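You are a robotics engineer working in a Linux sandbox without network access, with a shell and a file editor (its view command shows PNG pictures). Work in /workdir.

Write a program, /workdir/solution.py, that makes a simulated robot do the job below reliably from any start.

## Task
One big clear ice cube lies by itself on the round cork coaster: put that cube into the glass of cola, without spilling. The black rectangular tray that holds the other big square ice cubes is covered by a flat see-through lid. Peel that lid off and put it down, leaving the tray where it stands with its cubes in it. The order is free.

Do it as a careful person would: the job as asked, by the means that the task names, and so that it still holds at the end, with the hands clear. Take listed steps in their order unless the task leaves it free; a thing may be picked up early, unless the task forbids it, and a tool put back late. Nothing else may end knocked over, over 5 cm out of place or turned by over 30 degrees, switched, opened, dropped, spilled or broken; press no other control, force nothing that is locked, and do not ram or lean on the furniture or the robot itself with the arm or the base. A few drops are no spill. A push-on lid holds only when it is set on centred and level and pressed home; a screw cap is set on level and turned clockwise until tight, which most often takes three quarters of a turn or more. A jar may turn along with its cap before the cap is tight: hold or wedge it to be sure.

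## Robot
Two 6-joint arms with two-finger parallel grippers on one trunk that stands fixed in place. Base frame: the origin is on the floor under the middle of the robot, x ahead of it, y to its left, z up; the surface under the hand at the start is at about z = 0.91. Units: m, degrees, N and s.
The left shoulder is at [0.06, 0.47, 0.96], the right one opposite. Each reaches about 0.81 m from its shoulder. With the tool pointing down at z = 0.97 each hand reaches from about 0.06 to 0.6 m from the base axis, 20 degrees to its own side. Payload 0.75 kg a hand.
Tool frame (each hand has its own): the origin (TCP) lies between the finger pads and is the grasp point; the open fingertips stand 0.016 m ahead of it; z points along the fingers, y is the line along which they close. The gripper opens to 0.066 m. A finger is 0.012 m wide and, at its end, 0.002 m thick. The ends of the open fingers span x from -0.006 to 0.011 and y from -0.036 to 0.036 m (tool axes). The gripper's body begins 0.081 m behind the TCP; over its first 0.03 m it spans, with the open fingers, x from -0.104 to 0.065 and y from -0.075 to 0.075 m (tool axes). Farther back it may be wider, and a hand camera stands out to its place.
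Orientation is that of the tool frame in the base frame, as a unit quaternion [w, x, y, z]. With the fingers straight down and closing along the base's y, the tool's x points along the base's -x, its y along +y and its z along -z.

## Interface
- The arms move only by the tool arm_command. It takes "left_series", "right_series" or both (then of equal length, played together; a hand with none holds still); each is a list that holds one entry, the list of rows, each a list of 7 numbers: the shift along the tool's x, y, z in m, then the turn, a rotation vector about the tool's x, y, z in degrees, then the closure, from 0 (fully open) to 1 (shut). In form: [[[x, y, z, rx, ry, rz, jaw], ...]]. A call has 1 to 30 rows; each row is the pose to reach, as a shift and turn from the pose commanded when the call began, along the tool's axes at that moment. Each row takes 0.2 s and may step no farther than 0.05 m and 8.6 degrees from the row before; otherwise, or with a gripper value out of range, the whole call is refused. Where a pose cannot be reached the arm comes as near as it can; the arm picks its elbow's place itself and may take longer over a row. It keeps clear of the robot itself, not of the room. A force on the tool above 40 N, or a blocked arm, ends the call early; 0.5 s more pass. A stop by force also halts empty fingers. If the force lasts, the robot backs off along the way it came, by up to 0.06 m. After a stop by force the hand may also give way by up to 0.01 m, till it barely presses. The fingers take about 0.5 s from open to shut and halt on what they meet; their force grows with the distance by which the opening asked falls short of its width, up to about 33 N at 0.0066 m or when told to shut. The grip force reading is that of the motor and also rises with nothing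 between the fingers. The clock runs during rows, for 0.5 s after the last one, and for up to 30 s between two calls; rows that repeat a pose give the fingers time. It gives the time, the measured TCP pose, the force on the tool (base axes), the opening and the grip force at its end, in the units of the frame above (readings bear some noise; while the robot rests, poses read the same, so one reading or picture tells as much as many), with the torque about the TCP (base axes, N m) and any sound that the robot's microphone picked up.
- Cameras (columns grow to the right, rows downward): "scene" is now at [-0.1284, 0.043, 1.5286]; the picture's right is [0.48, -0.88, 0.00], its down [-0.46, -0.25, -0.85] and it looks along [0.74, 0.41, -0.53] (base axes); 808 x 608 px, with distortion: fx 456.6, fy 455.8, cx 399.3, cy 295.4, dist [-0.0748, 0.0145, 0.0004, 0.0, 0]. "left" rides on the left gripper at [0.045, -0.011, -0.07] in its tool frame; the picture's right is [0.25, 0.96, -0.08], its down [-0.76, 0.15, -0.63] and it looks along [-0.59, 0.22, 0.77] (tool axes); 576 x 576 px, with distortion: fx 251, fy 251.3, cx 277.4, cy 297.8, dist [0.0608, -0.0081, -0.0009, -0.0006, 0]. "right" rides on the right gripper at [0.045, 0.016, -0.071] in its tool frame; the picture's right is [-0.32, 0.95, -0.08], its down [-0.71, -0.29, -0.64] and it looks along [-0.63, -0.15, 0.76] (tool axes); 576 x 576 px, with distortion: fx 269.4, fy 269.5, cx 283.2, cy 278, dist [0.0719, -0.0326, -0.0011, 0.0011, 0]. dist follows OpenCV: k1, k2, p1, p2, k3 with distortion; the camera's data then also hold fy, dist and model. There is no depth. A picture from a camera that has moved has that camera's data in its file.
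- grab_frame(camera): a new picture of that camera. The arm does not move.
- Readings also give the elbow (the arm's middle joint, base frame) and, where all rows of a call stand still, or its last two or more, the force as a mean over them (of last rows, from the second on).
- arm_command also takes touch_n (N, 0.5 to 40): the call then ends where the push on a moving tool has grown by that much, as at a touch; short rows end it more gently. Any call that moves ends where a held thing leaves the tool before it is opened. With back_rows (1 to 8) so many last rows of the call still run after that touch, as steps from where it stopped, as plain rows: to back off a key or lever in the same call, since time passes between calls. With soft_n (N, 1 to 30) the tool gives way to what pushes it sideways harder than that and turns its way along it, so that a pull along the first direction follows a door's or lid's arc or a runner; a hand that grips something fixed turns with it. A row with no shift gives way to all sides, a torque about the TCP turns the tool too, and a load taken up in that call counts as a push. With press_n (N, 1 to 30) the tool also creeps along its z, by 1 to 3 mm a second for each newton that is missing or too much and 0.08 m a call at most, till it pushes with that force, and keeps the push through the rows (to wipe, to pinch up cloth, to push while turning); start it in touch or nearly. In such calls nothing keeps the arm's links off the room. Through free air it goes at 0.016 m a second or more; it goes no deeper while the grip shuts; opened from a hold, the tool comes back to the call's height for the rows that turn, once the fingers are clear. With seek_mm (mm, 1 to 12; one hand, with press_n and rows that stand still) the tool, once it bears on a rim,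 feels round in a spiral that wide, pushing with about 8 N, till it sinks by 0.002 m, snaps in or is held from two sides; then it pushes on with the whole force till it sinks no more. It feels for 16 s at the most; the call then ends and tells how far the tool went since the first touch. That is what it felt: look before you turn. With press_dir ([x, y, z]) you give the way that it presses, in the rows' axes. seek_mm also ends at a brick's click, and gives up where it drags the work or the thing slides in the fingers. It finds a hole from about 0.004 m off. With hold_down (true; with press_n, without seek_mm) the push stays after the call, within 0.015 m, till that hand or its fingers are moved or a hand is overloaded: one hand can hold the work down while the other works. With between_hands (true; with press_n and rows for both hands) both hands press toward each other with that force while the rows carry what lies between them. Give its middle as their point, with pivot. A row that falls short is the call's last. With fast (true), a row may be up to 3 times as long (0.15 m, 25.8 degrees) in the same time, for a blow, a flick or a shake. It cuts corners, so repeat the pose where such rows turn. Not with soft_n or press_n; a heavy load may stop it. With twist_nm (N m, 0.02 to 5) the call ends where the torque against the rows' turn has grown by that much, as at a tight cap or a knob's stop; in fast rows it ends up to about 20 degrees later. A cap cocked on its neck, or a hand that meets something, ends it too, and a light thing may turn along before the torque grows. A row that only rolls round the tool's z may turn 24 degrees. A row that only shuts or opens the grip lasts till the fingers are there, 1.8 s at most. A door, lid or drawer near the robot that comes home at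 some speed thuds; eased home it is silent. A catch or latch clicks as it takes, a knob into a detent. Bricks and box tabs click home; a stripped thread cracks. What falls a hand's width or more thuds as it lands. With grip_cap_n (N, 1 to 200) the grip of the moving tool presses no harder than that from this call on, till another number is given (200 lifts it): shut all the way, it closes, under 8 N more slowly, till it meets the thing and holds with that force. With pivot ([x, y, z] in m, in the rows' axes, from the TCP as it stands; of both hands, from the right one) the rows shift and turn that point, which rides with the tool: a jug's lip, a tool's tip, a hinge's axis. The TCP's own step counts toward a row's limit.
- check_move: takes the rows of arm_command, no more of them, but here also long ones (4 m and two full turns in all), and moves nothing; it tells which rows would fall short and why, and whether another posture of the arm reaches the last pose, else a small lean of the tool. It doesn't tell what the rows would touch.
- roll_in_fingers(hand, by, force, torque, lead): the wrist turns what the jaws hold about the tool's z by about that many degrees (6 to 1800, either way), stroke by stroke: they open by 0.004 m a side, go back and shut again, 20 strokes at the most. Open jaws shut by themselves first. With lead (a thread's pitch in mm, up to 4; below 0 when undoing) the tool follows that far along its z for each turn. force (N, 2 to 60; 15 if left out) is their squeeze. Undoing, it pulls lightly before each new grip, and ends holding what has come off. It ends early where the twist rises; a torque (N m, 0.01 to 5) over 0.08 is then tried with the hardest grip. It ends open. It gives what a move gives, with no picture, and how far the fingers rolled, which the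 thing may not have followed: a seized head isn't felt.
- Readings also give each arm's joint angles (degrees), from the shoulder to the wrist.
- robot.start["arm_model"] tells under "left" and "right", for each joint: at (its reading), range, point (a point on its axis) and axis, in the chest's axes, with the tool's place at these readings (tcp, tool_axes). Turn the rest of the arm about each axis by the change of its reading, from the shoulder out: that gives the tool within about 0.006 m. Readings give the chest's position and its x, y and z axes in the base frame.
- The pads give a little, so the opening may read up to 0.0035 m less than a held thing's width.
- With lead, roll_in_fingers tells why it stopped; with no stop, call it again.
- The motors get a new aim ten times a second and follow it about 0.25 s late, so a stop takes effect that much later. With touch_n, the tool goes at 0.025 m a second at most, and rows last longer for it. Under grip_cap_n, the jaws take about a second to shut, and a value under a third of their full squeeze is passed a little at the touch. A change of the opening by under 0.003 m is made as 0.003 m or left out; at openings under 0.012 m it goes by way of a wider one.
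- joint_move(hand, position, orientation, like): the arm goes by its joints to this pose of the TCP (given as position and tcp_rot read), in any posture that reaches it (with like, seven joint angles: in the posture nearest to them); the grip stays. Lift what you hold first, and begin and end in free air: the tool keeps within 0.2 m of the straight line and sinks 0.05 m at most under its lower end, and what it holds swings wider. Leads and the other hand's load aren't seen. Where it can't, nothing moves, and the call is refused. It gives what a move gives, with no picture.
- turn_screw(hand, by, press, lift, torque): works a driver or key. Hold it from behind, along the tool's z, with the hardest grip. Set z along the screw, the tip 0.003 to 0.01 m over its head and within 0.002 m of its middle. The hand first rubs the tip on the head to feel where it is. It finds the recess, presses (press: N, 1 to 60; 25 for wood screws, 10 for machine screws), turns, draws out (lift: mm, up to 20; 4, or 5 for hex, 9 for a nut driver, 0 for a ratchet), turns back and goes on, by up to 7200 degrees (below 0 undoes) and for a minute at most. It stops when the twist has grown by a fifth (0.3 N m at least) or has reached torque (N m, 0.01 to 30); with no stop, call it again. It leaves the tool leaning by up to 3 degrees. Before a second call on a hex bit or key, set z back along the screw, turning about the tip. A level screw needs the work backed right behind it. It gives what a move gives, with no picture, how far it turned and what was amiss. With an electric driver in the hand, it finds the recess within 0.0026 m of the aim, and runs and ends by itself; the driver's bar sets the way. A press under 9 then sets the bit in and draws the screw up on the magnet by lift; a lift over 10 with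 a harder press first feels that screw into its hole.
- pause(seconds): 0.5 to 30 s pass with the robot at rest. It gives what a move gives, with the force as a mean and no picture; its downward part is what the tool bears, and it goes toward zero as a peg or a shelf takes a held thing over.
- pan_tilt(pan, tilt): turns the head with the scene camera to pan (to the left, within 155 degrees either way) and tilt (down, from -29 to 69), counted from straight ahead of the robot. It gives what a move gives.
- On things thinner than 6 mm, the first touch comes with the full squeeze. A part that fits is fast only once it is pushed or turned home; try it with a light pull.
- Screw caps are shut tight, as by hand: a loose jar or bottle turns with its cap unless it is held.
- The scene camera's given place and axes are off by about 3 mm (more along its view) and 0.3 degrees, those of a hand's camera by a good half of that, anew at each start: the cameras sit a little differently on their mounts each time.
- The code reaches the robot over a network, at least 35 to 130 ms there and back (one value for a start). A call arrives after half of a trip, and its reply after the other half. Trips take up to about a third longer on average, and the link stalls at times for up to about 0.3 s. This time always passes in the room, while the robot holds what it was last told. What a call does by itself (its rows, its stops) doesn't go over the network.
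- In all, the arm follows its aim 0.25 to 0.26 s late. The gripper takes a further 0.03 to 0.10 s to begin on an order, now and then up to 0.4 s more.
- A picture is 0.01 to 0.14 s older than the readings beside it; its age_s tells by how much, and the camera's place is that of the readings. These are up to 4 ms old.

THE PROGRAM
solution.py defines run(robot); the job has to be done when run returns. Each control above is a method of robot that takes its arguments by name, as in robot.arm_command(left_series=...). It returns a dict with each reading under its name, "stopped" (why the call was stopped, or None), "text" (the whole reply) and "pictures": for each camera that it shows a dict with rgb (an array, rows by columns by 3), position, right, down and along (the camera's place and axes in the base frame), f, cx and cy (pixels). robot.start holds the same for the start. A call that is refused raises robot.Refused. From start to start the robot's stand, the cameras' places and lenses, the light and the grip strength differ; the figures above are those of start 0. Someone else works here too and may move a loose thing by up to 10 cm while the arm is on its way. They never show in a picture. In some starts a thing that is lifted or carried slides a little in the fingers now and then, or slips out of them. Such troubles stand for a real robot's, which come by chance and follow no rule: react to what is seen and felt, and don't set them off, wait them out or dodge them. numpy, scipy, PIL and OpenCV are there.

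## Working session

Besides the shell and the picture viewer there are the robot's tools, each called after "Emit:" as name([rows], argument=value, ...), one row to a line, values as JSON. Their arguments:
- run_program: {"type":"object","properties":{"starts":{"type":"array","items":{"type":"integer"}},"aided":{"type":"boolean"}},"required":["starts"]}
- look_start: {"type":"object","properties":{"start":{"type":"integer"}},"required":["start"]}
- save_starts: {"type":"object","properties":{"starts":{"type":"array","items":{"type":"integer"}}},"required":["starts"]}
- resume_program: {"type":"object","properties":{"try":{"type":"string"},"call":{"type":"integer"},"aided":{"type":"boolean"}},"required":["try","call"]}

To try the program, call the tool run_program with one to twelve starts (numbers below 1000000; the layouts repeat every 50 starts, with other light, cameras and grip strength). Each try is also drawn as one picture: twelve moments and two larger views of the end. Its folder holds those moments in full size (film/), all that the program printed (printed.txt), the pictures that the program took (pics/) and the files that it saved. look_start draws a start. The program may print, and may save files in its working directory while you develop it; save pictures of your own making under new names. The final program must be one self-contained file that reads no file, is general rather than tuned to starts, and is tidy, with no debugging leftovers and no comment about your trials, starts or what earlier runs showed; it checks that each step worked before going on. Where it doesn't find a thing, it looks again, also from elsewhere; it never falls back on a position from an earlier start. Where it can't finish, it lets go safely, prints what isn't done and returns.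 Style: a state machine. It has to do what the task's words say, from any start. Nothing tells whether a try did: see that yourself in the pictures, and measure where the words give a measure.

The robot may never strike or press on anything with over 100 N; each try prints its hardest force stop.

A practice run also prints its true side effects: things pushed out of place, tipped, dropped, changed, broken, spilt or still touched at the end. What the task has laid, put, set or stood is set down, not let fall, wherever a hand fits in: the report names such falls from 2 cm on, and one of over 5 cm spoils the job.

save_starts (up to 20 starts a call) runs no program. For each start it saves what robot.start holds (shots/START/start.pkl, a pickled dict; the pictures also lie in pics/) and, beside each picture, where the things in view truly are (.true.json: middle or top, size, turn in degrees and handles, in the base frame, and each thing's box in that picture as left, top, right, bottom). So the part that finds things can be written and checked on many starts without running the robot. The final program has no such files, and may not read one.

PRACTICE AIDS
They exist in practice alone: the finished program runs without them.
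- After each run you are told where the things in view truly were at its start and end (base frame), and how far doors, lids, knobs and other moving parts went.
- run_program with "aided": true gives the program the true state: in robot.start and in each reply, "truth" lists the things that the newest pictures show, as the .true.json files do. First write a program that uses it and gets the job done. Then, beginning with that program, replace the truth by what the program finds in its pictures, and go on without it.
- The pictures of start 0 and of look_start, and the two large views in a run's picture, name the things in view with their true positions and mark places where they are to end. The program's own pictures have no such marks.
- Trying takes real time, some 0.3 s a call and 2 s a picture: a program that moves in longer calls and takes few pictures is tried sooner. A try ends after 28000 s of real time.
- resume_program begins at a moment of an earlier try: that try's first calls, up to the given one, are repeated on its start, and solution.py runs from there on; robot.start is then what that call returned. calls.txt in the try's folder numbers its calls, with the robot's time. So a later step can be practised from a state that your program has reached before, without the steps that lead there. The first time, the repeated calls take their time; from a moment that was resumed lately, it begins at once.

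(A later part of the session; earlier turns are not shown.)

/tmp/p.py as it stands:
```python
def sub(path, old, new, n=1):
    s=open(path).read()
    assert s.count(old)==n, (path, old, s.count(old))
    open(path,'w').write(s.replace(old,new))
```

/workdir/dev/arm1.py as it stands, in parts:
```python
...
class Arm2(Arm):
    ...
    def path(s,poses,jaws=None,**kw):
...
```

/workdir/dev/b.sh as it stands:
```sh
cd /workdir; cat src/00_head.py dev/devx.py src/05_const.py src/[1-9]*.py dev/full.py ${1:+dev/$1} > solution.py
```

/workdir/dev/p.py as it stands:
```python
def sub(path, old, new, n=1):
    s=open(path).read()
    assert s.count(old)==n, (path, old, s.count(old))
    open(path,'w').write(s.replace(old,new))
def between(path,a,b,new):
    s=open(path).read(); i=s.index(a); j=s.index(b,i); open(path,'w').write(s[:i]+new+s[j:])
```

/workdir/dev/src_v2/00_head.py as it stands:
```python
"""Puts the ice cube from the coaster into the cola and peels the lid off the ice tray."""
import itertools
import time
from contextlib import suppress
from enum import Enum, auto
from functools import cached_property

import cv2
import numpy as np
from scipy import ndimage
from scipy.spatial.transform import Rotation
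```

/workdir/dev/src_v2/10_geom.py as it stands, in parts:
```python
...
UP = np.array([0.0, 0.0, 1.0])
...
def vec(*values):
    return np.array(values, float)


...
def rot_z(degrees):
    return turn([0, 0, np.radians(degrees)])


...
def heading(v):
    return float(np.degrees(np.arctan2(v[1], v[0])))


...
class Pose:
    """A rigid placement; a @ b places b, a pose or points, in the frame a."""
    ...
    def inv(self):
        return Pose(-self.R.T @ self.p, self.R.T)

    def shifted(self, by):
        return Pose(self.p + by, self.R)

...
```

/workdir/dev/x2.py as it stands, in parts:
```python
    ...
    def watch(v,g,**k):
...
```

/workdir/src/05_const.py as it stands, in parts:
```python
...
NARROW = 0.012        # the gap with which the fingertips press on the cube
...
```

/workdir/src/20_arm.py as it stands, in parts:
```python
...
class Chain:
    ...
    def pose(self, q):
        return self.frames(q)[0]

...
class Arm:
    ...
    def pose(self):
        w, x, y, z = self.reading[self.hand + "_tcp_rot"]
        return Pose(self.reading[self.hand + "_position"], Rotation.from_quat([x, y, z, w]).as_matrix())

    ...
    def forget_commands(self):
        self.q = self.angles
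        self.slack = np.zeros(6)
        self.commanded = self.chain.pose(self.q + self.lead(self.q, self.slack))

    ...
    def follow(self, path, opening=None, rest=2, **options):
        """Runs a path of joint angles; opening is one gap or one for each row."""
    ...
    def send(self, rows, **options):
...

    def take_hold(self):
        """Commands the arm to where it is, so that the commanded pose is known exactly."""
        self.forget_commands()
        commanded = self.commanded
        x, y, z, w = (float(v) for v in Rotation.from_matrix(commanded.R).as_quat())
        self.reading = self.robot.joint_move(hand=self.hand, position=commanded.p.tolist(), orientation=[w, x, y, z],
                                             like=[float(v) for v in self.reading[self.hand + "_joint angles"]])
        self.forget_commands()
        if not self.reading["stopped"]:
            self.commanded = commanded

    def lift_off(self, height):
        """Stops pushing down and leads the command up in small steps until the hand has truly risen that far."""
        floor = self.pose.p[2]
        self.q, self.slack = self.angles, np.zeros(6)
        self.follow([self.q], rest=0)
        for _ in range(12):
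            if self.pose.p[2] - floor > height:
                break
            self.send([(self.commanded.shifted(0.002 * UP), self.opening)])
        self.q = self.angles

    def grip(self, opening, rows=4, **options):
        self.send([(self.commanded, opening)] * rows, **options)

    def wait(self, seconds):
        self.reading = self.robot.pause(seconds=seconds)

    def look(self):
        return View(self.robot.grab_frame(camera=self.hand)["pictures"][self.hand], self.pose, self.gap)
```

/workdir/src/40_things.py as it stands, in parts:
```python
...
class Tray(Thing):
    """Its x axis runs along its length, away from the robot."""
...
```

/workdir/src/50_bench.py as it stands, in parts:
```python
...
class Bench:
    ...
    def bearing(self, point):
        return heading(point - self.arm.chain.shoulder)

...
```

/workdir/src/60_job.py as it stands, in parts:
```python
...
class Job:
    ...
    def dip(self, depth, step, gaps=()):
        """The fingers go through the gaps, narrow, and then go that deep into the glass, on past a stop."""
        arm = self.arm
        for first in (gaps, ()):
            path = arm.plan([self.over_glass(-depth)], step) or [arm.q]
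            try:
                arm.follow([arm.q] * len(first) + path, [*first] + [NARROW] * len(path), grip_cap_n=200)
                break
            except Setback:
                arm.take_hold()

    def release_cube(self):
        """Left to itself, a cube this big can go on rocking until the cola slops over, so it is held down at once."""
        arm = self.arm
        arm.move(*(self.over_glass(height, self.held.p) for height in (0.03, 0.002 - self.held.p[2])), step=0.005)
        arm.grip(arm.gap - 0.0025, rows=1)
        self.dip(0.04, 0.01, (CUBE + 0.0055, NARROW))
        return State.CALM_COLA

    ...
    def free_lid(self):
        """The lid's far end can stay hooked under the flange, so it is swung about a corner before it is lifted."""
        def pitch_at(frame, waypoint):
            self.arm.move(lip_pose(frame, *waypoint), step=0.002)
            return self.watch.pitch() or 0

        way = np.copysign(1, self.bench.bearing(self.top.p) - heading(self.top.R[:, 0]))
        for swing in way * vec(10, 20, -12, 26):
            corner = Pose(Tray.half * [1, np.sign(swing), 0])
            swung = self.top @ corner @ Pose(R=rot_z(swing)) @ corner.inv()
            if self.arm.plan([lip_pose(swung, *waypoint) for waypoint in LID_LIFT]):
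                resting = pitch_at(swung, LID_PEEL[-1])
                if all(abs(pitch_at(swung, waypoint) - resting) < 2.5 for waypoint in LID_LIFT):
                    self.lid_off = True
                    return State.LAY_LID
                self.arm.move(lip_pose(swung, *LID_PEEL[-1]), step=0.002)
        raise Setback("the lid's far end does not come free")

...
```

```bash
cd /workdir && cat src/40_things.py; cat dev/devx.py dev/full.py dev/sm.py
```

```text
class Plan:
    """A patch of a level plane, seen through a view as if from above."""

    def __init__(self, view, middle, reach, step=0.003):
        self.view, self.step = view, step
        ticks = np.arange(-reach, reach + 1e-6, step)
        grid = np.stack(np.meshgrid(ticks, ticks, [0.0], indexing="ij"), axis=-1)[:, :, 0]
        self.points = middle @ grid
        self.inside = np.linalg.norm(grid, axis=-1) <= reach
        self.pixels = view.project(self.points)
        self.seen = view.sample(view.free, self.pixels)

    def of(self, image):
        return self.view.sample(image, self.pixels) * self.seen

    def ring_mean(self, values, inner, outer):
        ticks = np.arange(-int(outer / self.step), int(outer / self.step) + 1) * self.step
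        radii = np.hypot(*np.meshgrid(ticks, ticks))
        kernel = np.float32((radii >= inner) & (radii <= outer))
        kernel /= kernel.sum()
        return cv2.filter2D(values, -1, kernel) / np.maximum(cv2.filter2D(self.seen, -1, kernel), 0.7)

    def peaks(self, values, least, count):
        """The highest separate peaks, as (height, place)."""
        tops = (values == ndimage.maximum_filter(values, int(0.05 / self.step))) & (values > least) & self.inside
        return sorted(zip(values[tops], self.points[tops]), key=lambda peak: -peak[0])[:count]

    def spots(self, evidence, radius, least=0.12, count=3):
        """Places where a disc stands out from its surroundings."""
        values = self.of(blur(evidence, 1))
        contrast = self.ring_mean(values, 0, radius) - self.ring_mean(values, 1.2 * radius, 1.7 * radius)
        return [place for _, place in self.peaks(contrast, least, count)]


# ---------------------------------------------------------------- the things

def segment(edges, start, end, rising, weight):
    count = int(np.linalg.norm(end - start) / 0.004) + 2
    return Contour(edges, np.linspace(start, end, count), unit(end - start), rising, weight)


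def side(edges, centre, normal, half, rising, weight):
    """One side of a level rectangle, without its corners."""
    along = np.cross(UP, normal)
    middle, length = centre + normal * half, np.abs(along * half).max() - 0.006
    return segment(edges, middle - length * along, middle + length * along, rising, weight)


def circle(edges, radius, z=0.0, weight=1.0, angles=np.arange(0, 360, 3)):
    out = np.c_[np.cos(np.radians(angles)), np.sin(np.radians(angles)), 0 * angles]
    return Contour(edges, radius * out + z * UP, np.cross(UP, out), -out, weight)


class Thing:
    """Something that stands on the counter. Its frame lies in the middle of its top; pose is None while unknown."""
    name, height, radius, twist, pose = "", 0.0, 0.0, 0.01, None
    score, least_score, sure_score = 0.0, 0.5, 0.6

    def match(self, view, guesses, doubt=0.008):
        """The best of the fits that begin at the guesses, or None if it is poor."""
        tilt = 0.2 if view.hand is None else 3.0
        fits = [fit(view, self.shape, guess, Pose((view.hand or guess).p), doubt, (tilt, tilt, self.twist))
                for guess in guesses]
        pose, self.score = max(fits, key=lambda found: found[1], default=(None, 0.0))
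        return pose if self.score >= self.least_score else None

    def outside(self, local):
        return np.hypot(local[..., 0], local[..., 1]) - self.radius

    def clearance(self, points):
        if self.pose is None:
            return np.inf
        local = self.pose.inv() @ points
        return np.maximum(self.outside(local), local[..., 2]).min()


class Coaster(Thing):
    name, height, radius = "coaster", 0.006, 0.048
    least_score, sure_score = 0.65, 0.75

    def shape(self, eye):
        return [circle("cork_edges", self.radius)]

    def guesses(self, view, near, reach):
        """Looks for warm discs, and for plain bright ones, since overexposed cork has no colour."""
        cork = ramp(blur(view.warmth, 1.5), 0.1, 0.3) * ramp(blur(view.light, 1.5), -0.3, 0.1)
        glare = ramp(view.rgb[..., 0], 220, 250)
        plan = Plan(view, Pose(near + self.height * UP), reach)
        return [Pose(place) for evidence in (cork, glare) for place in plan.spots(evidence, self.radius)]


class Glass(Thing):
    name, height, radius = "glass of cola", 0.092, 0.0412
    least_score, sure_score = 0.35, 0.55
    level, iced_level = -0.040, -0.020  # of the cola, from the rim

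    def outside(self, local):
        """The glass is given a wider berth than other things."""
        return super().outside(local) - 0.012

    def shape(self, eye):
        half = np.arange(-90, 90, 3) + heading(eye)
        cola = circle("cola_edges", 0.0355, self.level, 1.5, half + 180)
        if np.linalg.norm(eye) > 0.25:
            return [cola, circle("cola_edges", 0.033, -0.073, 1.5, half), circle("faint_edges", self.radius)]
        return [cola, circle("faint_edges", self.radius), circle("faint_edges", self.radius - 0.004, weight=0.5)]

    def guesses(self, view, near, reach):
        cola = ramp(blur(view.warmth, 1.5), 0.03, 0.25) * ramp(-view.light, 0.1, 0.6)
        plan = Plan(view, Pose(near + self.height / 2 * UP), reach)
        return [Pose(place + self.height / 2 * UP) for place in plan.spots(cola, 0.036)]

    def waves(self, views, pose):
        """The share of the glass's inside that changes between views from one place."""
        plan = Plan(views[0], pose @ Pose([0, 0, self.iced_level]), self.radius, 0.001)
        shots = np.array([plan.of(blur(view.light, 2))[plan.inside & (plan.seen > 0.99)] for view in views])
        exposures = np.median(shots - shots[0], axis=1, keepdims=True)
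        return np.mean(np.ptp(shots - exposures, axis=0) > 0.15)

    def ice_shown(self, view, pose):
        """How much paler the middle of the cola is than its border, seen from above."""
        def paleness(radii):
            points = np.array([circle("", radius, self.iced_level).points for radius in radii])
            return view.sample(view.light - view.warmth, view.project(pose @ points))

        return np.percentile(paleness((0.004, 0.008, 0.012)), 35) - np.percentile(paleness((0.027, 0.03)), 20)


class Tray(Thing):
    """Its x axis runs along its length, away from the robot."""
    name, height, twist = "ice tray", 0.051, 3.0
    least_score, sure_score = 0.4, 0.5
    half, foot = vec(0.0845, 0.058, 0), vec(0.0779, 0.0516, 0)
    cells = [vec(0.052 * i, 0.051 * j, 0) for i in (-1, 0, 1) for j in (-0.5, 0.5)]

    def outside(self, local):
        return (np.abs(local) - self.half)[..., :2].max(axis=-1)

    def match(self, view, guesses, doubt=0.008):
        """A middling fit may lie one cell aside, so its neighbours are tried too."""
        pose = super().match(view, guesses, doubt)
        if pose is None or self.score > self.sure_score + 0.1:
            return pose
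        return super().match(view, [pose] + [pose @ Pose(0.0515 * way) for way in SIDES], min(doubt, 0.008))

    def inspect(self, view, pose):
        """How black the chinks round each cube are, which the lid turns grey, and the number of cubes."""
        plans = [Plan(view, pose @ Pose(cell), 0.025, 0.001) for cell in self.cells]
        cells = [plan.of(blur(view.light, 0.5)) for plan in plans]
        blackness = np.median(cells) - np.percentile(cells, 2, axis=(1, 2))
        return blackness, int(np.sum(np.median(cells, axis=(1, 2)) > np.median(cells) - 0.6))

    def faces(self, eye, normal):
        return eye @ normal > abs(normal @ self.half) + 0.2 * eye[2]

    def walls(self, eye):
        """The upper edges and the ends of the black walls."""
        contours = [side("light_edges", -0.0045 * UP, normal, self.half, UP, 2)
                    for normal in SIDES if self.faces(eye, normal)]
        for signs in SIDES + np.cross(UP, SIDES):
            if np.count_nonzero(signs * eye > self.foot) == 1:
                corner = signs * (self.foot - 0.004)
                out = unit(np.cross(UP, eye - corner))
                out *= np.sign(out @ signs)
                low, high = corner + 0.004 * out - 0.049 * UP, corner + 0.0046 * out - 0.016 * UP
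                contours.append(segment("light_edges", low, high, out, 3))
        return contours

    def shape(self, eye):
        contours = self.walls(eye)
        for normal in SIDES:
            if self.faces(eye, normal):
                contours.append(side("light_edges", -self.height * UP, normal, self.foot, normal, 2))
            else:
                contours.append(side("faint_edges", 0.0005 * UP, normal, self.half, normal, 0.7))
            for cell in self.cells:
                half, z = (0.0259, 0.0) if (eye - cell) @ normal > 0.0259 else (0.0228, -0.0046)
                weight = 0.1 + ramp(unit(eye - cell)[2], 0.2, 0.6)
                contours.append(side("light_edges", cell + z * UP, normal, half, -normal, weight))
        return contours

    def guesses(self, view, near, reach):
        """Looks for a grid of light cells between dark walls; one cell may be empty."""
        peaks, light = [], blur(view.light, 0.6)

        def at(values, x, y, _=0):
            return np.roll(values, (-round(x / plan.step), -round(y / plan.step)), axis=(0, 1))

        for yaw in range(-90, 90, 6):
            plan = Plan(view, Pose(near + (self.height - 0.003) * UP, rot_z(yaw)), reach + 0.09)
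            top = plan.of(light)
            across = cv2.erode(cv2.blur(top, (11, 1)), np.ones((3, 1)))
            along = cv2.erode(cv2.blur(top, (1, 11)), np.ones((1, 3)))
            walls = np.max([[at(across, d, 0), at(along, 0, d)] for d in (-0.026, 0.026)], axis=(0, 1))
            cell = np.tanh(3 * (cv2.blur(top, (9, 9)) - walls)) * (cv2.blur(plan.seen, (19, 19)) > 0.99)
            cells = np.array([at(cell, *offset) for offset in self.cells])
            grid = (cells.sum(axis=0) - cells.min(axis=0)) / (len(cells) - 1)
            peaks += [(height, Pose(place + 0.003 * UP, rot_z(yaw))) for height, place in plan.peaks(grid, 0.25, 2)]
        return [pose for _, pose in sorted(peaks, key=lambda peak: -peak[0])[:3]]


def cube_outline(eye, rounding=0.006):
    """The straight pieces of the cube's outline about its middle, as pairs of points."""
    core, pieces = CUBE / 2 - rounding - 0.0003, []
    for k, first, second in itertools.product(range(3), (-1, 1), (-1, 1)):
        along, a, b = np.eye(3)[k], first * np.eye(3)[k - 1], second * np.eye(3)[k - 2]
        if (eye @ a > CUBE / 2) != (eye @ b > CUBE / 2):
            out = unit(np.cross(along, eye - core * (a + b)))
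            middle = core * (a + b) + rounding * out * np.sign(out @ (a + b))
            pieces.append((middle - core * along, middle + core * along))
    return pieces


class StrayCube(Thing):
    """The cube off its coaster, on a face or on one of its blunt edges. Its frame lies in its middle."""
    name, height, twist = "ice cube", CUBE / 2, 10.0
    least_score, sure_score = 0.48, 0.58

    def shape(self, eye):
        return [segment("light_edges", *ends, -sum(ends), 1) for ends in cube_outline(eye)]

    def guesses(self, view, near, reach):
        places = Plan(view, Pose(near + self.height * UP), 0.6 * reach).spots(view.light.clip(-0.7), CUBE / 2, 0.05)
        turns = [rot_z(yaw) for yaw in range(0, 90, 30)]
        turns += [rot_z(yaw) @ turn([np.pi / 4, 0, 0]) for yaw in range(0, 180, 30)]
        return [Pose(place, R) for place in places for R in turns]


def held_cube(view, expected):
    """The middle of the held cube in the tool's frame, from the edge that it turns to the camera."""
    def sharpness(middle):
        cube = view.hand @ Pose(middle, expected.R)
        ends = min(cube_outline(cube.inv() @ view.pose.p), key=lambda piece: view.project(cube @ piece).imag.sum())
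        return segment("light_edges", *ends, -sum(ends), 1).trace(view, cube, np.zeros(1))[2].mean()

    middle = max((expected.p + [x, 0, 0] for x in np.arange(-0.01, 0.01, 0.0004)), key=sharpness)
    return middle if sharpness(middle) > 0.5 else expected.p


class CubeVotes:
    """Adds up, over several pictures, how well the cube's faint outline shows at each place and turn on the cork."""
    yaws, reach, step = np.arange(0, 90, 5), 0.036, 0.0015

    def __init__(self):
        ticks = np.arange(-self.reach, self.reach + 1e-6, self.step)
        places = np.stack(np.meshgrid(ticks, ticks, [CUBE / 2]), axis=-1).reshape(-1, 3)
        self.places = places[np.hypot(places[:, 0], places[:, 1]) <= self.reach]
        self.total, self.count = np.zeros((len(self.yaws), len(self.places))), 0

    def add(self, view, surface):
        pixels = 0.25 * self.step * view.focal[0] / np.linalg.norm(surface.p - view.pose.p)
        edges = view.faint_edges * view.free
        edges = blur(edges.real, pixels) + 1j * blur(edges.imag, pixels)
        eye = surface.inv() @ view.pose.p - CUBE / 2 * UP
        for row, R in zip(self.total, map(rot_z, self.yaws)):
            doubts, weights = [], []
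            for piece in cube_outline(eye @ R):
                start, end = (view.project(surface @ (self.places + R @ point)) for point in piece)
                line = view.sample(edges, np.linspace(start, end, 20, axis=1)).mean(axis=1)
                doubts.append(np.exp(4 * (line * np.exp(-2j * np.angle(end - start))).real))
                weights.append(np.sqrt(np.abs(end - start)) + 1e-6)
            row -= np.log(np.average(doubts, axis=0, weights=weights)) / 4
        self.count += 1

    def best(self):
        """The cube's likeliest pose on the surface, its score, and its lead over any other pose."""
        scores = self.total / self.count
        k, i = np.unravel_index(scores.argmax(), scores.shape)
        others = ((np.linalg.norm(self.places - self.places[i], axis=1) > 0.008)
                  | (np.abs(wrap(self.yaws - self.yaws[k], 90)) > 12)[:, None])
        return Pose(self.places[i], rot_z(self.yaws[k])), scores[k, i], scores[k, i] - scores[others].max()
import pickle, os, re, json
np.set_printoptions(precision=4, suppress=True, linewidth=160)
MAX_GAP=0.066
T_CUBE='big ice cube in the cola';T_GLASS='glass of cola';T_TRAY='big-cube ice tray';T_LID='lid of the big-cube ice tray'
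class Spy:
    """wraps robot, logs pictures and truth"""
    def __init__(s,robot):
        s.r=robot; s.start=robot.start; s.Refused=robot.Refused; s.log=[]; s.truth={}; s.last=robot.start; s.tag=''
        s.note(robot.start); s.n=int(re.search(r'start(\d+)',os.getcwd())[1]); s.T0=dict(s.truth)
    def note(s,rep):
        for t in rep.get('truth') or []: s.truth[t['name']]=t
        if 'left_position' in rep: s.last=rep
        for cam,pic in rep.get('pictures',{}).items():
            s.log.append(dict(tag=s.tag,cam=cam,pic=pic,read={k:v for k,v in s.last.items() if k not in('pictures','truth','text')},truth=dict(s.truth)))
        return rep
    def __getattr__(s,name):
        f=getattr(s.r,name)
        return lambda **kw: s.note(f(**kw))
    def shot(s,cam,tag=''):
        s.tag=tag; return s.grab_frame(camera=cam)
    def save(s): pickle.dump(s.log,open('log.pkl','wb'))


_f=lambda v:' '.join(f'{x:.0f}' for x in np.ravel(v))
def instrument(r,job):
    out=open('say.txt','w'); st={'s':''}
    def say(t): print(f"{job.arm.reading['time']:4.0f} {st['s']:12s} {t}",file=out,flush=True)
    def tp(n,top=1):
        t=r.truth[n]; return Pose(vec(*t['centre'][:2],t['foot_top_z'][top]),rot_z(wrap(t['yaw'],180)))
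    def status():
        a=job.arm; T=r.truth; s=f"g{a.gap*1000:.1f} el{np.degrees(a.q[2]):.0f} F{a.reading['left_ft_force'][2]:.0f}"
        try:
            if 'lid' in st['s'] or 'tray' in st['s']:
                t0=r.T0[T_TRAY]; F=Pose(np.array(t0['centre'])+[0,0,.0255],rot_z(wrap(t0['yaw'],180)))
                loc=lambda n,F: f"{_f(F.inv()@T[n]['centre']*1000)} y{wrap(T[n]['yaw']-heading(F.R[:,0]),180):.0f} t{T[n]['tilt']} [{_f((np.array(T[n]['foot_top_z'])-F.p[2])*1000)}]"
                s+=f" tip {_f((st.get('place') if st['s']=='lay_lid' else job.top).inv()@(a.pose@[0,-a.gap/2,.016])*1000)} | tray {loc(T_TRAY,F)} | lid {loc(T_LID,st.get('place') if st['s']=='lay_lid' else F)}"
            else:
                c=T[T_CUBE]; s+=f" cube in tool {_f(a.pose.inv()@c['centre']*1000)} y{wrap(c['yaw']-heading(a.pose.R[:,1]),90):.0f} t{c['tilt']} lean {np.degrees(np.arccos(min(1,-a.pose.R[2,2]))):.0f} | cube-rim {_f((vec(*c['centre'])-tp(T_GLASS).p)*1000)}"
        except Exception as e: pass
        return s
    for S in State:
        n=S.name.lower()
        if hasattr(job,n):
            def w(f=getattr(job,n),n=n):
                st['s']=r.tag=n
                try: return f()
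                except Exception as e: say(f'!!! {e!r}'[:200]); raise
            setattr(job,n,w)
    def after(obj,name,msg):
        f=getattr(obj,name)
        def w(*a,**k):
            v=f(*a,**k)
            try: m=msg(v,*a,**k)
            except Exception as e: m=f'{name} ? {e!r}'
            if m: say(m)
            return v
        setattr(obj,name,w)
    N={'ice cube':T_CUBE,'coaster':'coaster','glass of cola':T_GLASS,'ice tray':T_TRAY}
    err=lambda t,P: f"err {_f((P.p-tp(N[t.name]).p)*1000)}" if N[t.name] in r.truth else f'at {_f(P.p*1000)}'
    after(job.arm,'send',lambda v,*a,**k: status())
    after(job.arm,'wait',lambda v,*a,**k: 'wait '+status())
    after(job.bench,'spot',lambda v,t,view: f"spot {t.name} {'hand' if view.hand else 'head'} {t.score:.2f} {err(t,t.pose) if v else 'NO'} r{t.radius*1000:.1f} #{len(r.log)-1}")
    after(job.bench,'sight',lambda v,t,*a: f"sight {t.name} {t.score:.2f} {err(t,v[1])} #{len(r.log)-1}")
    after(CubeVotes,'add',lambda v,s,*a: (lambda b: f"votes {_f(b[0].p*1000)} y{heading(b[0].R[:,0]):.0f} {b[1]:.2f} lead {b[2]:.2f}"+(f" true y{r.truth[T_CUBE]['yaw']%90:.0f}" if T_CUBE in r.truth else ''))(s.best()))
    after(Glass,'ice_shown',lambda v,*a: f'ice {v:.2f}')
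    def m(v,s,views,pose):
        if T_CUBE not in r.truth: return f"waves {v:.2f}"
        A=np.array([[*(vec(*e['truth'][T_CUBE]['centre'])-e['truth'][T_GLASS]['centre'])[:2]*1000,e['truth'][T_CUBE]['tilt']] for e in r.log[-3:]])
        return f"waves {v:.2f} ({_f(A.mean(0))}~{np.ptp(A[:,:2],axis=0).max():.0f})"
    after(Glass,'waves',m)
    after(Tray,'inspect',lambda v,*a: f'inspect {np.round(v[0],1)} {v[1]}')
    after(TrayWatch,'pitch',lambda v,s: f'pitch {v and round(v,1)} {s.slide*1000:.0f} #{len(r.log)-1}')
    after(TrayWatch,'note_rest',lambda v,s: f'rest {s.tray.score:.2f} {s.resting and err(s.tray,s.resting)} #{len(r.log)-1}')
    after(job,'lid_place',lambda v: (st.update(place=v),f'place {_f(job.bench.tray.pose.inv()@v.p*1000)} y{heading(v.R[:,0]):.0f}')[1])
    after(job.bench,'newcomers',lambda v: 'new '+' | '.join(_f(p*1000) for p in v)+f" true {r.truth.get(T_CUBE,{}).get('centre')} #{len(r.log)-1}")
    after(job,'retire',lambda v: job.bench.head_view() and 'end')
    return say,after
def run(robot):
    r=Spy(robot); job=Job(r); say,after=instrument(r,job)
    if 'tweak' in globals(): tweak(r,job,say,after)
    try: job.run()
    finally: r.save()
import sys,glob,re
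for d in sorted(glob.glob(f'/workdir/runs/{sys.argv[1]}*')):
    try: L=open(d+'/say.txt').read().splitlines()
    except OSError: continue
    g=lambda *k:[l for l in L if all(x in l for x in k)]
    o=[d.split('start')[1]]
    o.append('spot '+','.join(re.search(r' (\d\.\d\d) ',l)[1][1:]+('!' if ' NO ' in l else '') for l in g(' spot ')))
    o.append('v%d'%len(g(' votes ')))
    t=[l for l in g('take_cube',' g4') if 'tool' in l]
    if t: o.append('grip '+re.search(r'tool (.*?) \|',t[-1])[1])
    o.append('gl '+','.join(re.search(r'cola (\S+)',l)[1][1:] for l in g('sight glass')))
    t=g('release_cube','cube-rim')
    if t: o.append('rel '+t[0].split('rim ')[1]+' '+re.search(r'F\S+',t[min(2,len(t)-1)])[0])
    o.append('w'+','.join(l.split('waves ')[1][1:4] for l in g('waves')))
    o+= [l.split('glass')[1].strip() for l in g('check_glass',' ice ')]
    o.append('tr '+','.join(re.search(r'tray (\d\S+)',l)[1][1:] for l in g('sight ice tray')))
    o+= [l.split('inspect ')[1] for l in g('inspect')]
    o.append('catch '+','.join(re.search(r'pitch (\S+)',l)[1] for l in g('catch_lid','pitch'))+' '+','.join(m[1] for l in g('catch_lid') if (m:=re.search(r' (g\d\.\d) ',l))))
    o.append('waits %d'%len(g(' wait ')))
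    tl=[int(re.search(r'\| tray .*? t(\d+)',l)[1]) for l in g('| tray')]
    if tl: o.append(f'tilt {max(tl)}')
    o+= [l.split('lay_lid')[1].strip() for l in g(' place ')]
    t=g('| tray')
    if t: o.append('end '+t[-1].split('| ',1)[1])
    o.append('el '+','.join(str(min([int(m[1]) for l in g(k) if (m:=re.search(r' el(\d+)',l))],default='-')) for k in ('find_cube','take_cube','find_glass','peel_lid','lay_lid')))
    print('; '.join(o))
    for l in g('!!!'): print('    ',l[:190])
```

```bash
cd /workdir && python3 - <<'E'
import sys; sys.path.insert(0,'dev')
from p import *
sub('src/60_job.py','''        way = np.copysign(1, self.bench.bearing(self.top.p) - heading(self.top.R[:, 0]))
        for swing in way * vec(10, 20, -12, 26):
            corner = Pose(Tray.half * [1, np.sign(swing), 0])
            swung = self.top @ corner @ Pose(R=rot_z(swing)) @ corner.inv()
''','''        top = self.top @ Pose([np.clip(self.watch.slide, -0.02, 0.02), 0, 0])
        way = np.copysign(1, self.bench.bearing(top.p) - heading(top.R[:, 0]))
        for swing in way * vec(10, 20, -12, 26):
            corner = Pose(Tray.half * [1, np.sign(swing), 0])
            swung = top @ corner @ Pose(R=rot_z(swing)) @ corner.inv()
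''',1)
E
sh dev/b.sh && python3 -c "import solution" && cat dev/u11.py
```

```text
exec(open('dev/base.py').read())
run=sys.argv[1]; t=Tray()
sc=[e for n,e in logs(run,'choose')][0]; v=mkview(sc); P=t.match(v,t.guesses(v,vec(.46,.3,.91),.6),.02); Q=P
for n,e in logs(run,'find_tray,catch_lid'):
    if e['cam']=='left': Q=t.match(mkview(e),[Q],.01)
v=mkview([e for n,e in logs(run,'catch_lid') if e['cam']=='right'][0]); W=t.match(v,[P],.012); W=fit(v,t.walls,W,W,(.01,.003,.004),(.2,4,.5))[0]
f=lambda P: f'Pose({P.p.round(5).tolist()},turn({rotvec_of(P.R).round(5).tolist()}))'
print(f'TRAY,TOP,REST={f(P)},{f(Q)},{f(W)}')
```

Emit:
run_program(starts=[727,731,733,622], aided=true)

```text
start 727: the program ran to its end; ended at 205 s after 118 calls; force stops 0; side effects: none; picture: runs/071_start727/film.png
truly, at the start (base frame, m): big ice cube in the cola middle [0.517, -0.067, 0.931], turned -97.0 degrees; glass of cola middle [0.529, 0.354, 0.951], turned -70.0 degrees; big-cube ice tray middle [0.617, 0.142, 0.93], turned 7.0 degrees; lid of the big-cube ice tray middle [0.617, 0.142, 0.955], turned 7.0 degrees
truly, at the end (base frame, m): glass of cola middle [0.529, 0.354, 0.951], turned -70.0 degrees; big-cube ice tray middle [0.611, 0.137, 0.93], turned 4.0 degrees
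truly, parts that move: top drawer unit drawer slides from 0 (shut) to 475 (open) mm: 0 at the start, 0 to 0 on the way, 0 at the end; second drawer unit drawer slides from 0 (shut) to 475 (open) mm: 0 at the start, 0 to 0 on the way, 0 at the end; left unit drawer slides from 0 (shut) to 475 (open) mm: 0 at the start, 0 to 0 on the way, 0 at the end; ice bucket handle turns from 93 (shut) to -93 (open) degrees: 93 at the start, 93 to 93 on the way, 93 at the end; floor of the far left cell of the big-cube ice tra slides from 0 (shut) to 30 (open) mm: -0 at the start, -0 to -0 on the way, -0 at the end; window handle turns from 0 (shut) to 90 (open) degrees: 0 at the start, 0 to 0 on the way, 0 at the end
CALM_COLA: the left arm was stopped: stopped in row 1 (left hand): the held thing left the tool; the commanded pose is now the measured one

start 731: the program ran to its end; ended at 224 s after 131 calls; force stops 0; side effects: none; picture: runs/071_start731/film.png
truly, at the start (base frame, m): big ice cube in the cola middle [0.422, -0.115, 0.93], turned -95.0 degrees; glass of cola middle [0.542, 0.33, 0.949], turned -80.0 degrees; big-cube ice tray middle [0.56, 0.082, 0.929], turned -6.0 degrees; lid of the spare ice tray middle [0.593, -0.444, 0.954], turned -92.0 degrees; spare ice tray middle [0.593, -0.444, 0.929], turned -92.0 degrees; lid of the big-cube ice tray middle [0.56, 0.082, 0.954], turned -6.0 degrees; right unit drawer middle [0.447, -0.652, 0.773], slid to 0.0 (shut 0.0, open 0.475)
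truly, at the end (base frame, m): glass of cola middle [0.541, 0.33, 0.949], turned -80.0 degrees; big-cube ice tray middle [0.56, 0.085, 0.929], turned -6.0 degrees; lid of the spare ice tray middle [0.593, -0.444, 0.954], turned -92.0 degrees; spare ice tray middle [0.593, -0.444, 0.929], turned -92.0 degrees; lid of the big-cube ice tray middle [0.585, 0.506, 0.906], turned 4.0 degrees
truly, parts that move: right unit drawer slides from 0 (shut) to 475 (open) mm: 0 at the start, 0 to 0 on the way, 0 at the end; top drawer unit drawer slides from 0 (shut) to 475 (open) mm: 0 at the start, 0 to 0 on the way, 0 at the end; second drawer unit drawer slides from 0 (shut) to 475 (open) mm: 0 at the start, 0 to 0 on the way, 0 at the end; left unit drawer slides from 0 (shut) to 475 (open) mm: 0 at the start, 0 to 0 on the way, 0 at the end; window handle turns from 0 (shut) to 90 (open) degrees: 0 at the start, 0 to 0 on the way, 0 at the end; floor of the far left cell of the big-cube ice tra slides from 0 (shut) to 30 (open) mm: -0 at the start, -0 to -0 on the way, -0 at the end

start 733: the program ran to its end; ended at 251 s after 140 calls; force stops 0; side effects: none; picture: runs/071_start733/film.png
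truly, at the start (base frame, m): big ice cube in the cola middle [0.431, -0.112, 0.936], turned -103.0 degrees; glass of cola middle [0.488, 0.309, 0.955], turned -87.0 degrees; big-cube ice tray middle [0.549, 0.095, 0.935], turned 2.0 degrees; lid of the big-cube ice tray middle [0.549, 0.095, 0.959], turned 2.0 degrees; lid of the spare ice tray middle [0.658, -0.421, 0.96], turned -84.0 degrees; spare ice tray middle [0.658, -0.421, 0.935], turned -84.0 degrees; coaster middle [0.431, -0.112, 0.912], turned -103.0 degrees
truly, at the end (base frame, m): glass of cola middle [0.487, 0.309, 0.955], turned -86.0 degrees; big-cube ice tray middle [0.54, 0.103, 0.935], turned 4.0 degrees; lid of the big-cube ice tray middle [0.542, 0.473, 0.912], turned -3.0 degrees; window handle middle [0.51, 0.713, 1.426], turned to 0.0 degrees (shut 0.0, open 90.0); lid of the spare ice tray middle [0.658, -0.421, 0.96], turned -84.0 degrees; spare ice tray middle [0.658, -0.421, 0.935], turned -84.0 degrees; left unit drawer middle [0.504, 0.416, 0.779], slid to 0.0 (shut 0.0, open 0.475)
truly, parts that move: window handle turns from 0 (shut) to 90 (open) degrees: 0 at the start, 0 to 0 on the way, 0 at the end; left unit drawer slides from 0 (shut) to 475 (open) mm: 0 at the start, 0 to 0 on the way, 0 at the end; top drawer unit drawer slides from 0 (shut) to 475 (open) mm: 0 at the start, 0 to 0 on the way, 0 at the end; second drawer unit drawer slides from 0 (shut) to 475 (open) mm: 0 at the start, 0 to 0 on the way, 0 at the end; floor of the far left cell of the big-cube ice tra slides from 0 (shut) to 30 (open) mm: -0 at the start, -0 to -0 on the way, -0 at the end

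start 622: the program ran to its end; ended at 214 s after 126 calls; force stops 0; side effects: none; picture: runs/071_start622/film.png
truly, at the start (base frame, m): big ice cube in the cola middle [0.434, -0.146, 0.935], turned -105.0 degrees; glass of cola middle [0.527, 0.277, 0.955], turned -105.0 degrees; big-cube ice tray middle [0.549, 0.058, 0.934], turned -1.0 degrees; lid of the big-cube ice tray middle [0.549, 0.058, 0.959], turned -1.0 degrees; lid of the spare ice tray middle [0.634, -0.462, 0.959], turned -87.0 degrees; spare ice tray middle [0.634, -0.462, 0.934], turned -87.0 degrees; coaster middle [0.434, -0.146, 0.912], turned -105.0 degrees
truly, at the end (base frame, m): glass of cola middle [0.527, 0.277, 0.955], turned -105.0 degrees; big-cube ice tray middle [0.543, 0.058, 0.934], turned -1.0 degrees; lid of the big-cube ice tray middle [0.593, 0.446, 0.912], turned -2.0 degrees; lid of the spare ice tray middle [0.634, -0.462, 0.959], turned -87.0 degrees; spare ice tray middle [0.634, -0.462, 0.934], turned -87.0 degrees; window handle middle [0.538, 0.677, 1.425], turned to 0.0 degrees (shut 0.0, open 90.0); coaster middle [0.434, -0.146, 0.912], turned -105.0 degrees
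truly, parts that move: window handle turns from 0 (shut) to 90 (open) degrees: 0 at the start, 0 to 0 on the way, 0 at the end; top drawer unit drawer slides from 0 (shut) to 475 (open) mm: 0 at the start, 0 to 0 on the way, 0 at the end; second drawer unit drawer slides from 0 (shut) to 475 (open) mm: 0 at the start, 0 to 0 on the way, 0 at the end; left unit drawer slides from 0 (shut) to 475 (open) mm: 0 at the start, 0 to 0 on the way, 0 at the end; floor of the far left cell of the big-cube ice tra slides from 0 (shut) to 30 (open) mm: -0 at the start, -0 to -0 on the way, -0 at the end
```

```bash
cd /workdir && python3 dev/sm.py 071; for s in 727 731; do echo $s; grep -E "peel_lid|free_lid" runs/071_start$s/say.txt | grep -v pitch | cut -c1-130 | awk 'NR%2==0'; done
```

```text
622; spot .69,.60,.04,.69,.59,.06; v3; grip 5 9 17 y1 t0 lean 61; gl .56,.58; rel 0 0 -10 F18; w.00,.00,.00,.00; ice 2.30; tr .64,.67,.61,.50; [0.9 1.2 0.9 0.8 0.7 0.6] 5; [1.7 2.4 1.9 1.9 2.  1.9] 5; catch 0.2 g2.4; waits 2; tilt 4; place 40 380 -51 y-3; end tray -6 -0 -25 y0 t0 [-50 0] | lid 37 389 -47 y-1 t0 [-50 -45]; el 53,47,51,46,96
727; spot .66,.55,.02,.66,.59,.03; v4; grip -1 3 12 y2 t1 lean 61; gl .55,.56; rel -2 1 -14 F26; w; ice 2.21; tr .62,.59,.59,.55; [0.9 1.2 0.8 0.8 0.7 0.6] 5; [1.4 2.2 1.7 1.7 1.7 1.6] 5; catch 4.0,4.6,0.8 g1.9; waits 0; tilt 5; place 120 320 -51 y-24; end tray -7 -4 -25 y-3 t0 [-50 0] | lid 124 328 -48 y-29 t0 [-50 -45]; el 48,48,49,44,58
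       48 calm_cola    !!! Setback('the left arm was stopped: stopped in row 1 (left hand): the held thing left the tool; the commanded pose is now the measured one')
731; spot .63,.66,.03,.63,.60,.06; v3; grip -2 -1 15 y-1 t0 lean 50; gl .64,.61; rel -1 0 -20 F28; w.01,.00,.01,.00; ice 2.35; tr .75,.70,.64,.54; [0.9 1.2 0.9 0.8 0.7 0.6] 5; [1.7 2.2 1.8 1.8 1.6 1.7] 5; catch 3.9,0.2 g2.3; waits 4; tilt 5; place -20 420 -51 y4; end tray -0 3 -25 y0 t0 [-51 -1] | lid -19 424 -48 y10 t0 [-51 -45]; el 51,48,47,58,96
733; spot .59,.66,.03,.58,.64,.07; v3; grip -6 -5 7 y-2 t0 lean 57; gl .50,.53; rel 0 -2 -14 F21; w.11,.04,.02,.00,.00; ice 2.84; tr .71,.68,.61,.51; [0.6 1.2 0.8 0.8 0.5 0.6] 5; [1.3 2.3 1.3 1.4 1.2 1.3] 5; catch 0.3 g2.4; waits 8; tilt 3; place 0 380 -51 y1; end tray -9 8 -25 y2 t0 [-51 -1] | lid 6 378 -48 y-5 t0 [-51 -45]; el 49,52,59,59,107
727
 109 peel_lid     g1.9 el72 F1 tip -45 2 41 | tray -4 1 -25 y0 t0 [-50 0] | lid -1 1 26 y0 t0 [-4 56]
 114 peel_lid     g1.9 el66 F0 tip -33 2 51 | tray -6 1 -25 y1 t0 [-50 0] | lid 23 1 19 y1 t23 [-26 66]
 117 peel_lid     g1.9 el64 F-4 tip -31 3 55 | tray -7 1 -25 y1 t0 [-50 0] | lid 23 1 19 y1 t28 [-32 71]
 122 peel_lid     g1.9 el56 F-5 tip -6 4 63 | tray -7 1 -25 y1 t0 [-50 0] | lid 24 1 22 y1 t30 [-34 79]
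 126 peel_lid     g1.9 el50 F-6 tip 6 4 73 | tray -7 1 -25 y1 t0 [-50 0] | lid 33 1 20 y1 t46 [-47 89]
 129 peel_lid     g1.9 el47 F-9 tip 6 5 78 | tray -7 1 -25 y1 t0 [-50 0] | lid 47 1 21 y2 t58 [-50 95]
 133 peel_lid     g1.9 el44 F-12 tip 6 2 83 | tray -6 -0 -23 y-1 t1 [-51 4] | lid 49 -2 25 y3 t60 [-48 99]
 136 peel_lid     g1.9 el47 F2 tip 13 -0 93 | tray -6 -2 -22 y-2 t2 [-51 5] | lid 52 -5 32 y2 t67 [-43 107]
 140 peel_lid     g2.1 el49 F4 tip 26 -1 114 | tray -7 -4 -25 y-3 t0 [-50 0] | lid 46 -9 56 y0 t70 [-22 135]
 145 peel_lid     g2.1 el49 F4 tip 45 0 128 | tray -7 -4 -25 y-3 t0 [-50 0] | lid 75 -9 75 y0 t60 [2 149]
 150 free_lid     g2.1 el60 F-7 tip 50 6 149 | tray -7 -4 -25 y-3 t0 [-50 0] | lid 82 -11 97 y-12 t59 [23 169]
731
 113 peel_lid     g2.3 el82 F-0 tip -45 0 42 | tray -4 3 -25 y0 t0 [-51 -1] | lid -1 3 26 y0 t0 [-4 57]
 118 peel_lid     g2.3 el76 F-8 tip -32 -0 49 | tray -4 3 -25 y0 t0 [-51 -1] | lid 26 3 18 y0 t21 [-25 64]
 121 peel_lid     g2.3 el75 F-10 tip -30 1 57 | tray -8 4 -25 y0 t0 [-51 -1] | lid 22 4 20 y0 t24 [-29 72]
 126 peel_lid     g2.3 el67 F-3 tip -4 1 66 | tray -9 4 -25 y0 t0 [-51 -1] | lid 27 4 20 y1 t35 [-39 80]
 131 peel_lid     g2.3 el62 F-8 tip 8 1 73 | tray -9 4 -25 y0 t0 [-51 -1] | lid 37 5 18 y1 t51 [-51 88]
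 134 peel_lid     g2.3 el61 F-7 tip 6 1 78 | tray -5 4 -24 y0 t1 [-51 2] | lid 43 4 20 y1 t55 [-51 92]
 138 peel_lid     g2.3 el58 F-11 tip 6 -1 84 | tray -6 3 -20 y0 t3 [-51 9] | lid 45 2 25 y1 t60 [-48 98]
 146 peel_lid     wait g2.3 el58 F-8 tip 10 -2 89 | tray -1 3 -19 y-1 t5 [-51 13] | lid 53 2 28 y1 t66 [-46 104]
 160 peel_lid     wait g2.3 el58 F-8 tip 10 -2 90 | tray -1 3 -21 y-1 t3 [-51 8] | lid 53 2 28 y1 t66 [-46 104]
 164 peel_lid     g2.3 el62 F-2 tip 17 -1 100 | tray -0 4 -25 y0 t0 [-51 -1] | lid 54 3 40 y3 t72 [-36 118]
 168 peel_lid     g2.3 el63 F2 tip 33 0 122 | tray -0 3 -25 y0 t0 [-51 -1] | lid 63 4 66 y1 t63 [-9 142]
 173 free_lid     g2.0 el70 F-1 tip 53 7 131 | tray -0 3 -25 y0 t0 [-51 -1] | lid 84 6 80 y-5 t61 [4 154]
 178 free_lid     g2.0 el67 F-8 tip 51 8 164 | tray -0 3 -25 y0 t0 [-51 -1] | lid 83 6 114 y-6 t60 [39 186]
```

View /workdir/runs/071_start727/film.png

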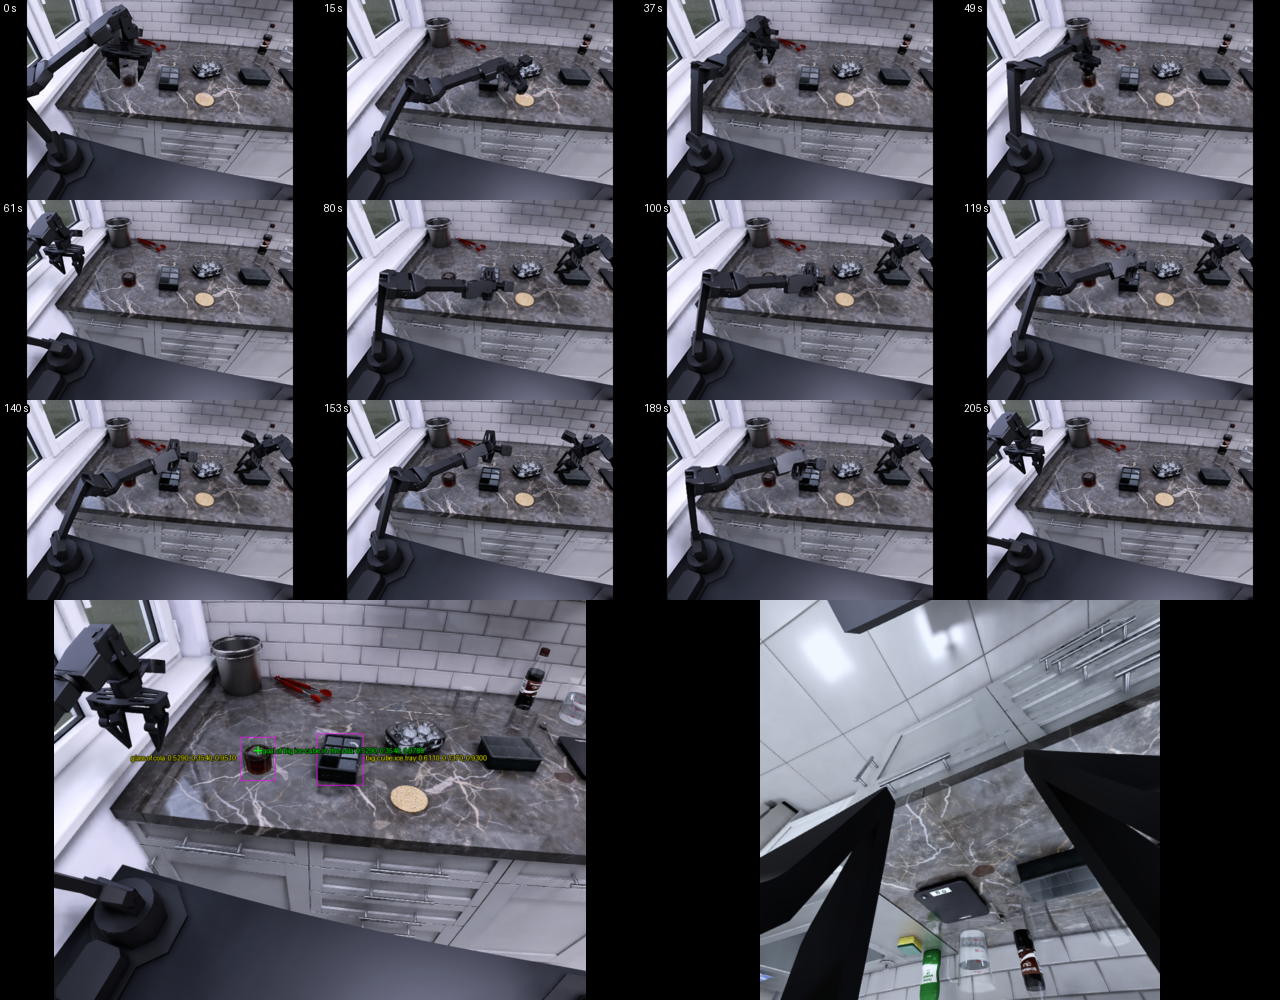

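```bash
cd /workdir; grep -E "release_cube|calm_cola|back_off|check_glass" runs/071_start727/say.txt | cut -c1-170; sed -n 14,30p runs/071_start727/calls.txt | cut -c1-220; grep -l "left the tool" runs/*/calls.txt runs/*/printed.txt | wc -l; grep -h "left the tool" runs/06[5-9]*/calls.txt runs/07*/calls.txt | cut -c1-200 | head -20
```

```text
  44 release_cube g40.3 el68 F-1 cube in tool -2 2 9 y3 t61 lean 0 | cube-rim -2 1 -14
  44 release_cube g40.3 el68 F-2 cube in tool -2 2 9 y3 t61 lean 0 | cube-rim -2 1 -14
  47 release_cube g14.1 el70 F26 cube in tool 2 1 37 y3 t90 lean 2 | cube-rim 3 -1 -50
  48 calm_cola    !!! Setback('the left arm was stopped: stopped in row 1 (left hand): the held thing left the tool; the commanded pose is now the measured one')
  51 back_off     g19.0 el70 F-2 cube in tool 1 2 35 y2 t89 lean 2 | cube-rim 4 0 -46
  53 back_off     g19.0 el63 F-9 cube in tool 2 8 74 y5 t94 lean 3 | cube-rim 4 5 -43
  55 check_glass  g19.0 el54 F-9 cube in tool -0 3 92 y5 t94 lean 0 | cube-rim 3 3 -42
  56 check_glass  g65.9 el54 F1 cube in tool -0 3 92 y5 t94 lean 0 | cube-rim 3 3 -42
  56 check_glass  ice 2.21
14 26.3 s arm_command
15 29.3 s arm_command
16 30.8 s arm_command
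17 37.4 s arm_command
18 38.1 s arm_command
19 38.2 s grab_frame
20 40.1 s arm_command
21 40.1 s grab_frame
22 43.5 s arm_command
23 44.2 s arm_command
24 46.9 s arm_command
25 48.3 s arm_command
26 49.0 s joint_move
27 49.8 s joint_move
28 50.8 s arm_command
29 52.7 s arm_command
30 54.9 s arm_command
7
```

```bash
cd /workdir && grep -l "left the tool" runs/*/printed.txt; python3 - <<'E'
import sys; sys.path.insert(0,'dev')
from p import *
sub('src/00_head.py','from contextlib import suppress','from contextlib import contextmanager, suppress',1)
between('src/20_arm.py','    def take_hold(self):','    def grip(self, opening','''    def take_hold(self):
        """Commands the arm to where it is, so that the commanded pose is known exactly."""
        for _ in range(3):
            self.forget_commands()
            x, y, z, w = Rotation.from_matrix(self.commanded.R).as_quat().tolist()
            self.reading = self.robot.joint_move(
                hand=self.hand, position=self.commanded.p.tolist(), orientation=[w, x, y, z],
                like=[float(angle) for angle in self.reading[self.hand + "_joint angles"]])
            self.q = self.angles
            if not self.reading["stopped"]:
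                break

    @contextmanager
    def past_stops(self):
        """Where a stop is to be expected, takes hold again and goes on."""
        try:
            yield
        except Setback:
            self.take_hold()

    def lift_off(self, height):
        """Stops pushing down and leads the command up in small steps until the hand has truly risen that far."""
        floor = self.pose.p[2]
        self.q, self.slack = self.angles, np.zeros(6)
        with self.past_stops():
            self.follow([self.q], rest=0)
        for _ in range(12):
            if self.pose.p[2] - floor > height:
                break
            with self.past_stops():
                self.send([(self.commanded.shifted(0.002 * UP), self.opening)])
        self.q = self.angles

''')
sub('src/60_job.py','''            try:
                arm.follow([arm.q] * len(first) + path, [*first] + [NARROW] * len(path), grip_cap_n=200)
                break
            except Setback:
                arm.take_hold()
''','''            with arm.past_stops():
                arm.follow([arm.q] * len(first) + path, [*first] + [NARROW] * len(path), grip_cap_n=200)
                break
''',1)
sub('src/60_job.py','''        arm.grip(arm.gap - 0.0025, rows=1)
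''','''        with arm.past_stops():
            arm.grip(arm.gap - 0.0025, rows=1)
''',1)
E
cat dev/p.py; sed -n '/def take_hold/,/def wait/p' src/20_arm.py
```

```text
runs/014_start19/printed.txt
runs/014_start2/printed.txt
runs/042_start452/printed.txt
runs/050_start616/printed.txt
runs/050_start617/printed.txt
runs/056_start731/printed.txt
runs/071_start727/printed.txt
def sub(path, old, new, n=1):
    s=open(path).read()
    assert s.count(old)==n, (path, old, s.count(old))
    open(path,'w').write(s.replace(old,new))
def between(path,a,b,new):
    s=open(path).read(); i=s.index(a); j=s.index(b,i); open(path,'w').write(s[:i]+new+s[j:])
    def take_hold(self):
        """Commands the arm to where it is, so that the commanded pose is known exactly."""
        for _ in range(3):
            self.forget_commands()
            x, y, z, w = Rotation.from_matrix(self.commanded.R).as_quat().tolist()
            self.reading = self.robot.joint_move(
                hand=self.hand, position=self.commanded.p.tolist(), orientation=[w, x, y, z],
                like=[float(angle) for angle in self.reading[self.hand + "_joint angles"]])
            self.q = self.angles
            if not self.reading["stopped"]:
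                break

    @contextmanager
    def past_stops(self):
        """Where a stop is to be expected, takes hold again and goes on."""
        try:
            yield
        except Setback:
            self.take_hold()

    def lift_off(self, height):
        """Stops pushing down and leads the command up in small steps until the hand has truly risen that far."""
        floor = self.pose.p[2]
        self.q, self.slack = self.angles, np.zeros(6)
        with self.past_stops():
            self.follow([self.q], rest=0)
        for _ in range(12):
            if self.pose.p[2] - floor > height:
                break
            with self.past_stops():
                self.send([(self.commanded.shifted(0.002 * UP), self.opening)])
        self.q = self.angles

    def grip(self, opening, rows=4, **options):
        self.send([(self.commanded, opening)] * rows, **options)

    def wait(self, seconds):
```

```bash
cd /workdir && cat dev/x9.py && sh dev/b.sh x9.py && python3 -c "import solution" && echo ok
```

```text
def tweak(r,job,say,after):
    job.lid_laid=True; job.retire=lambda: State.END
ok
```

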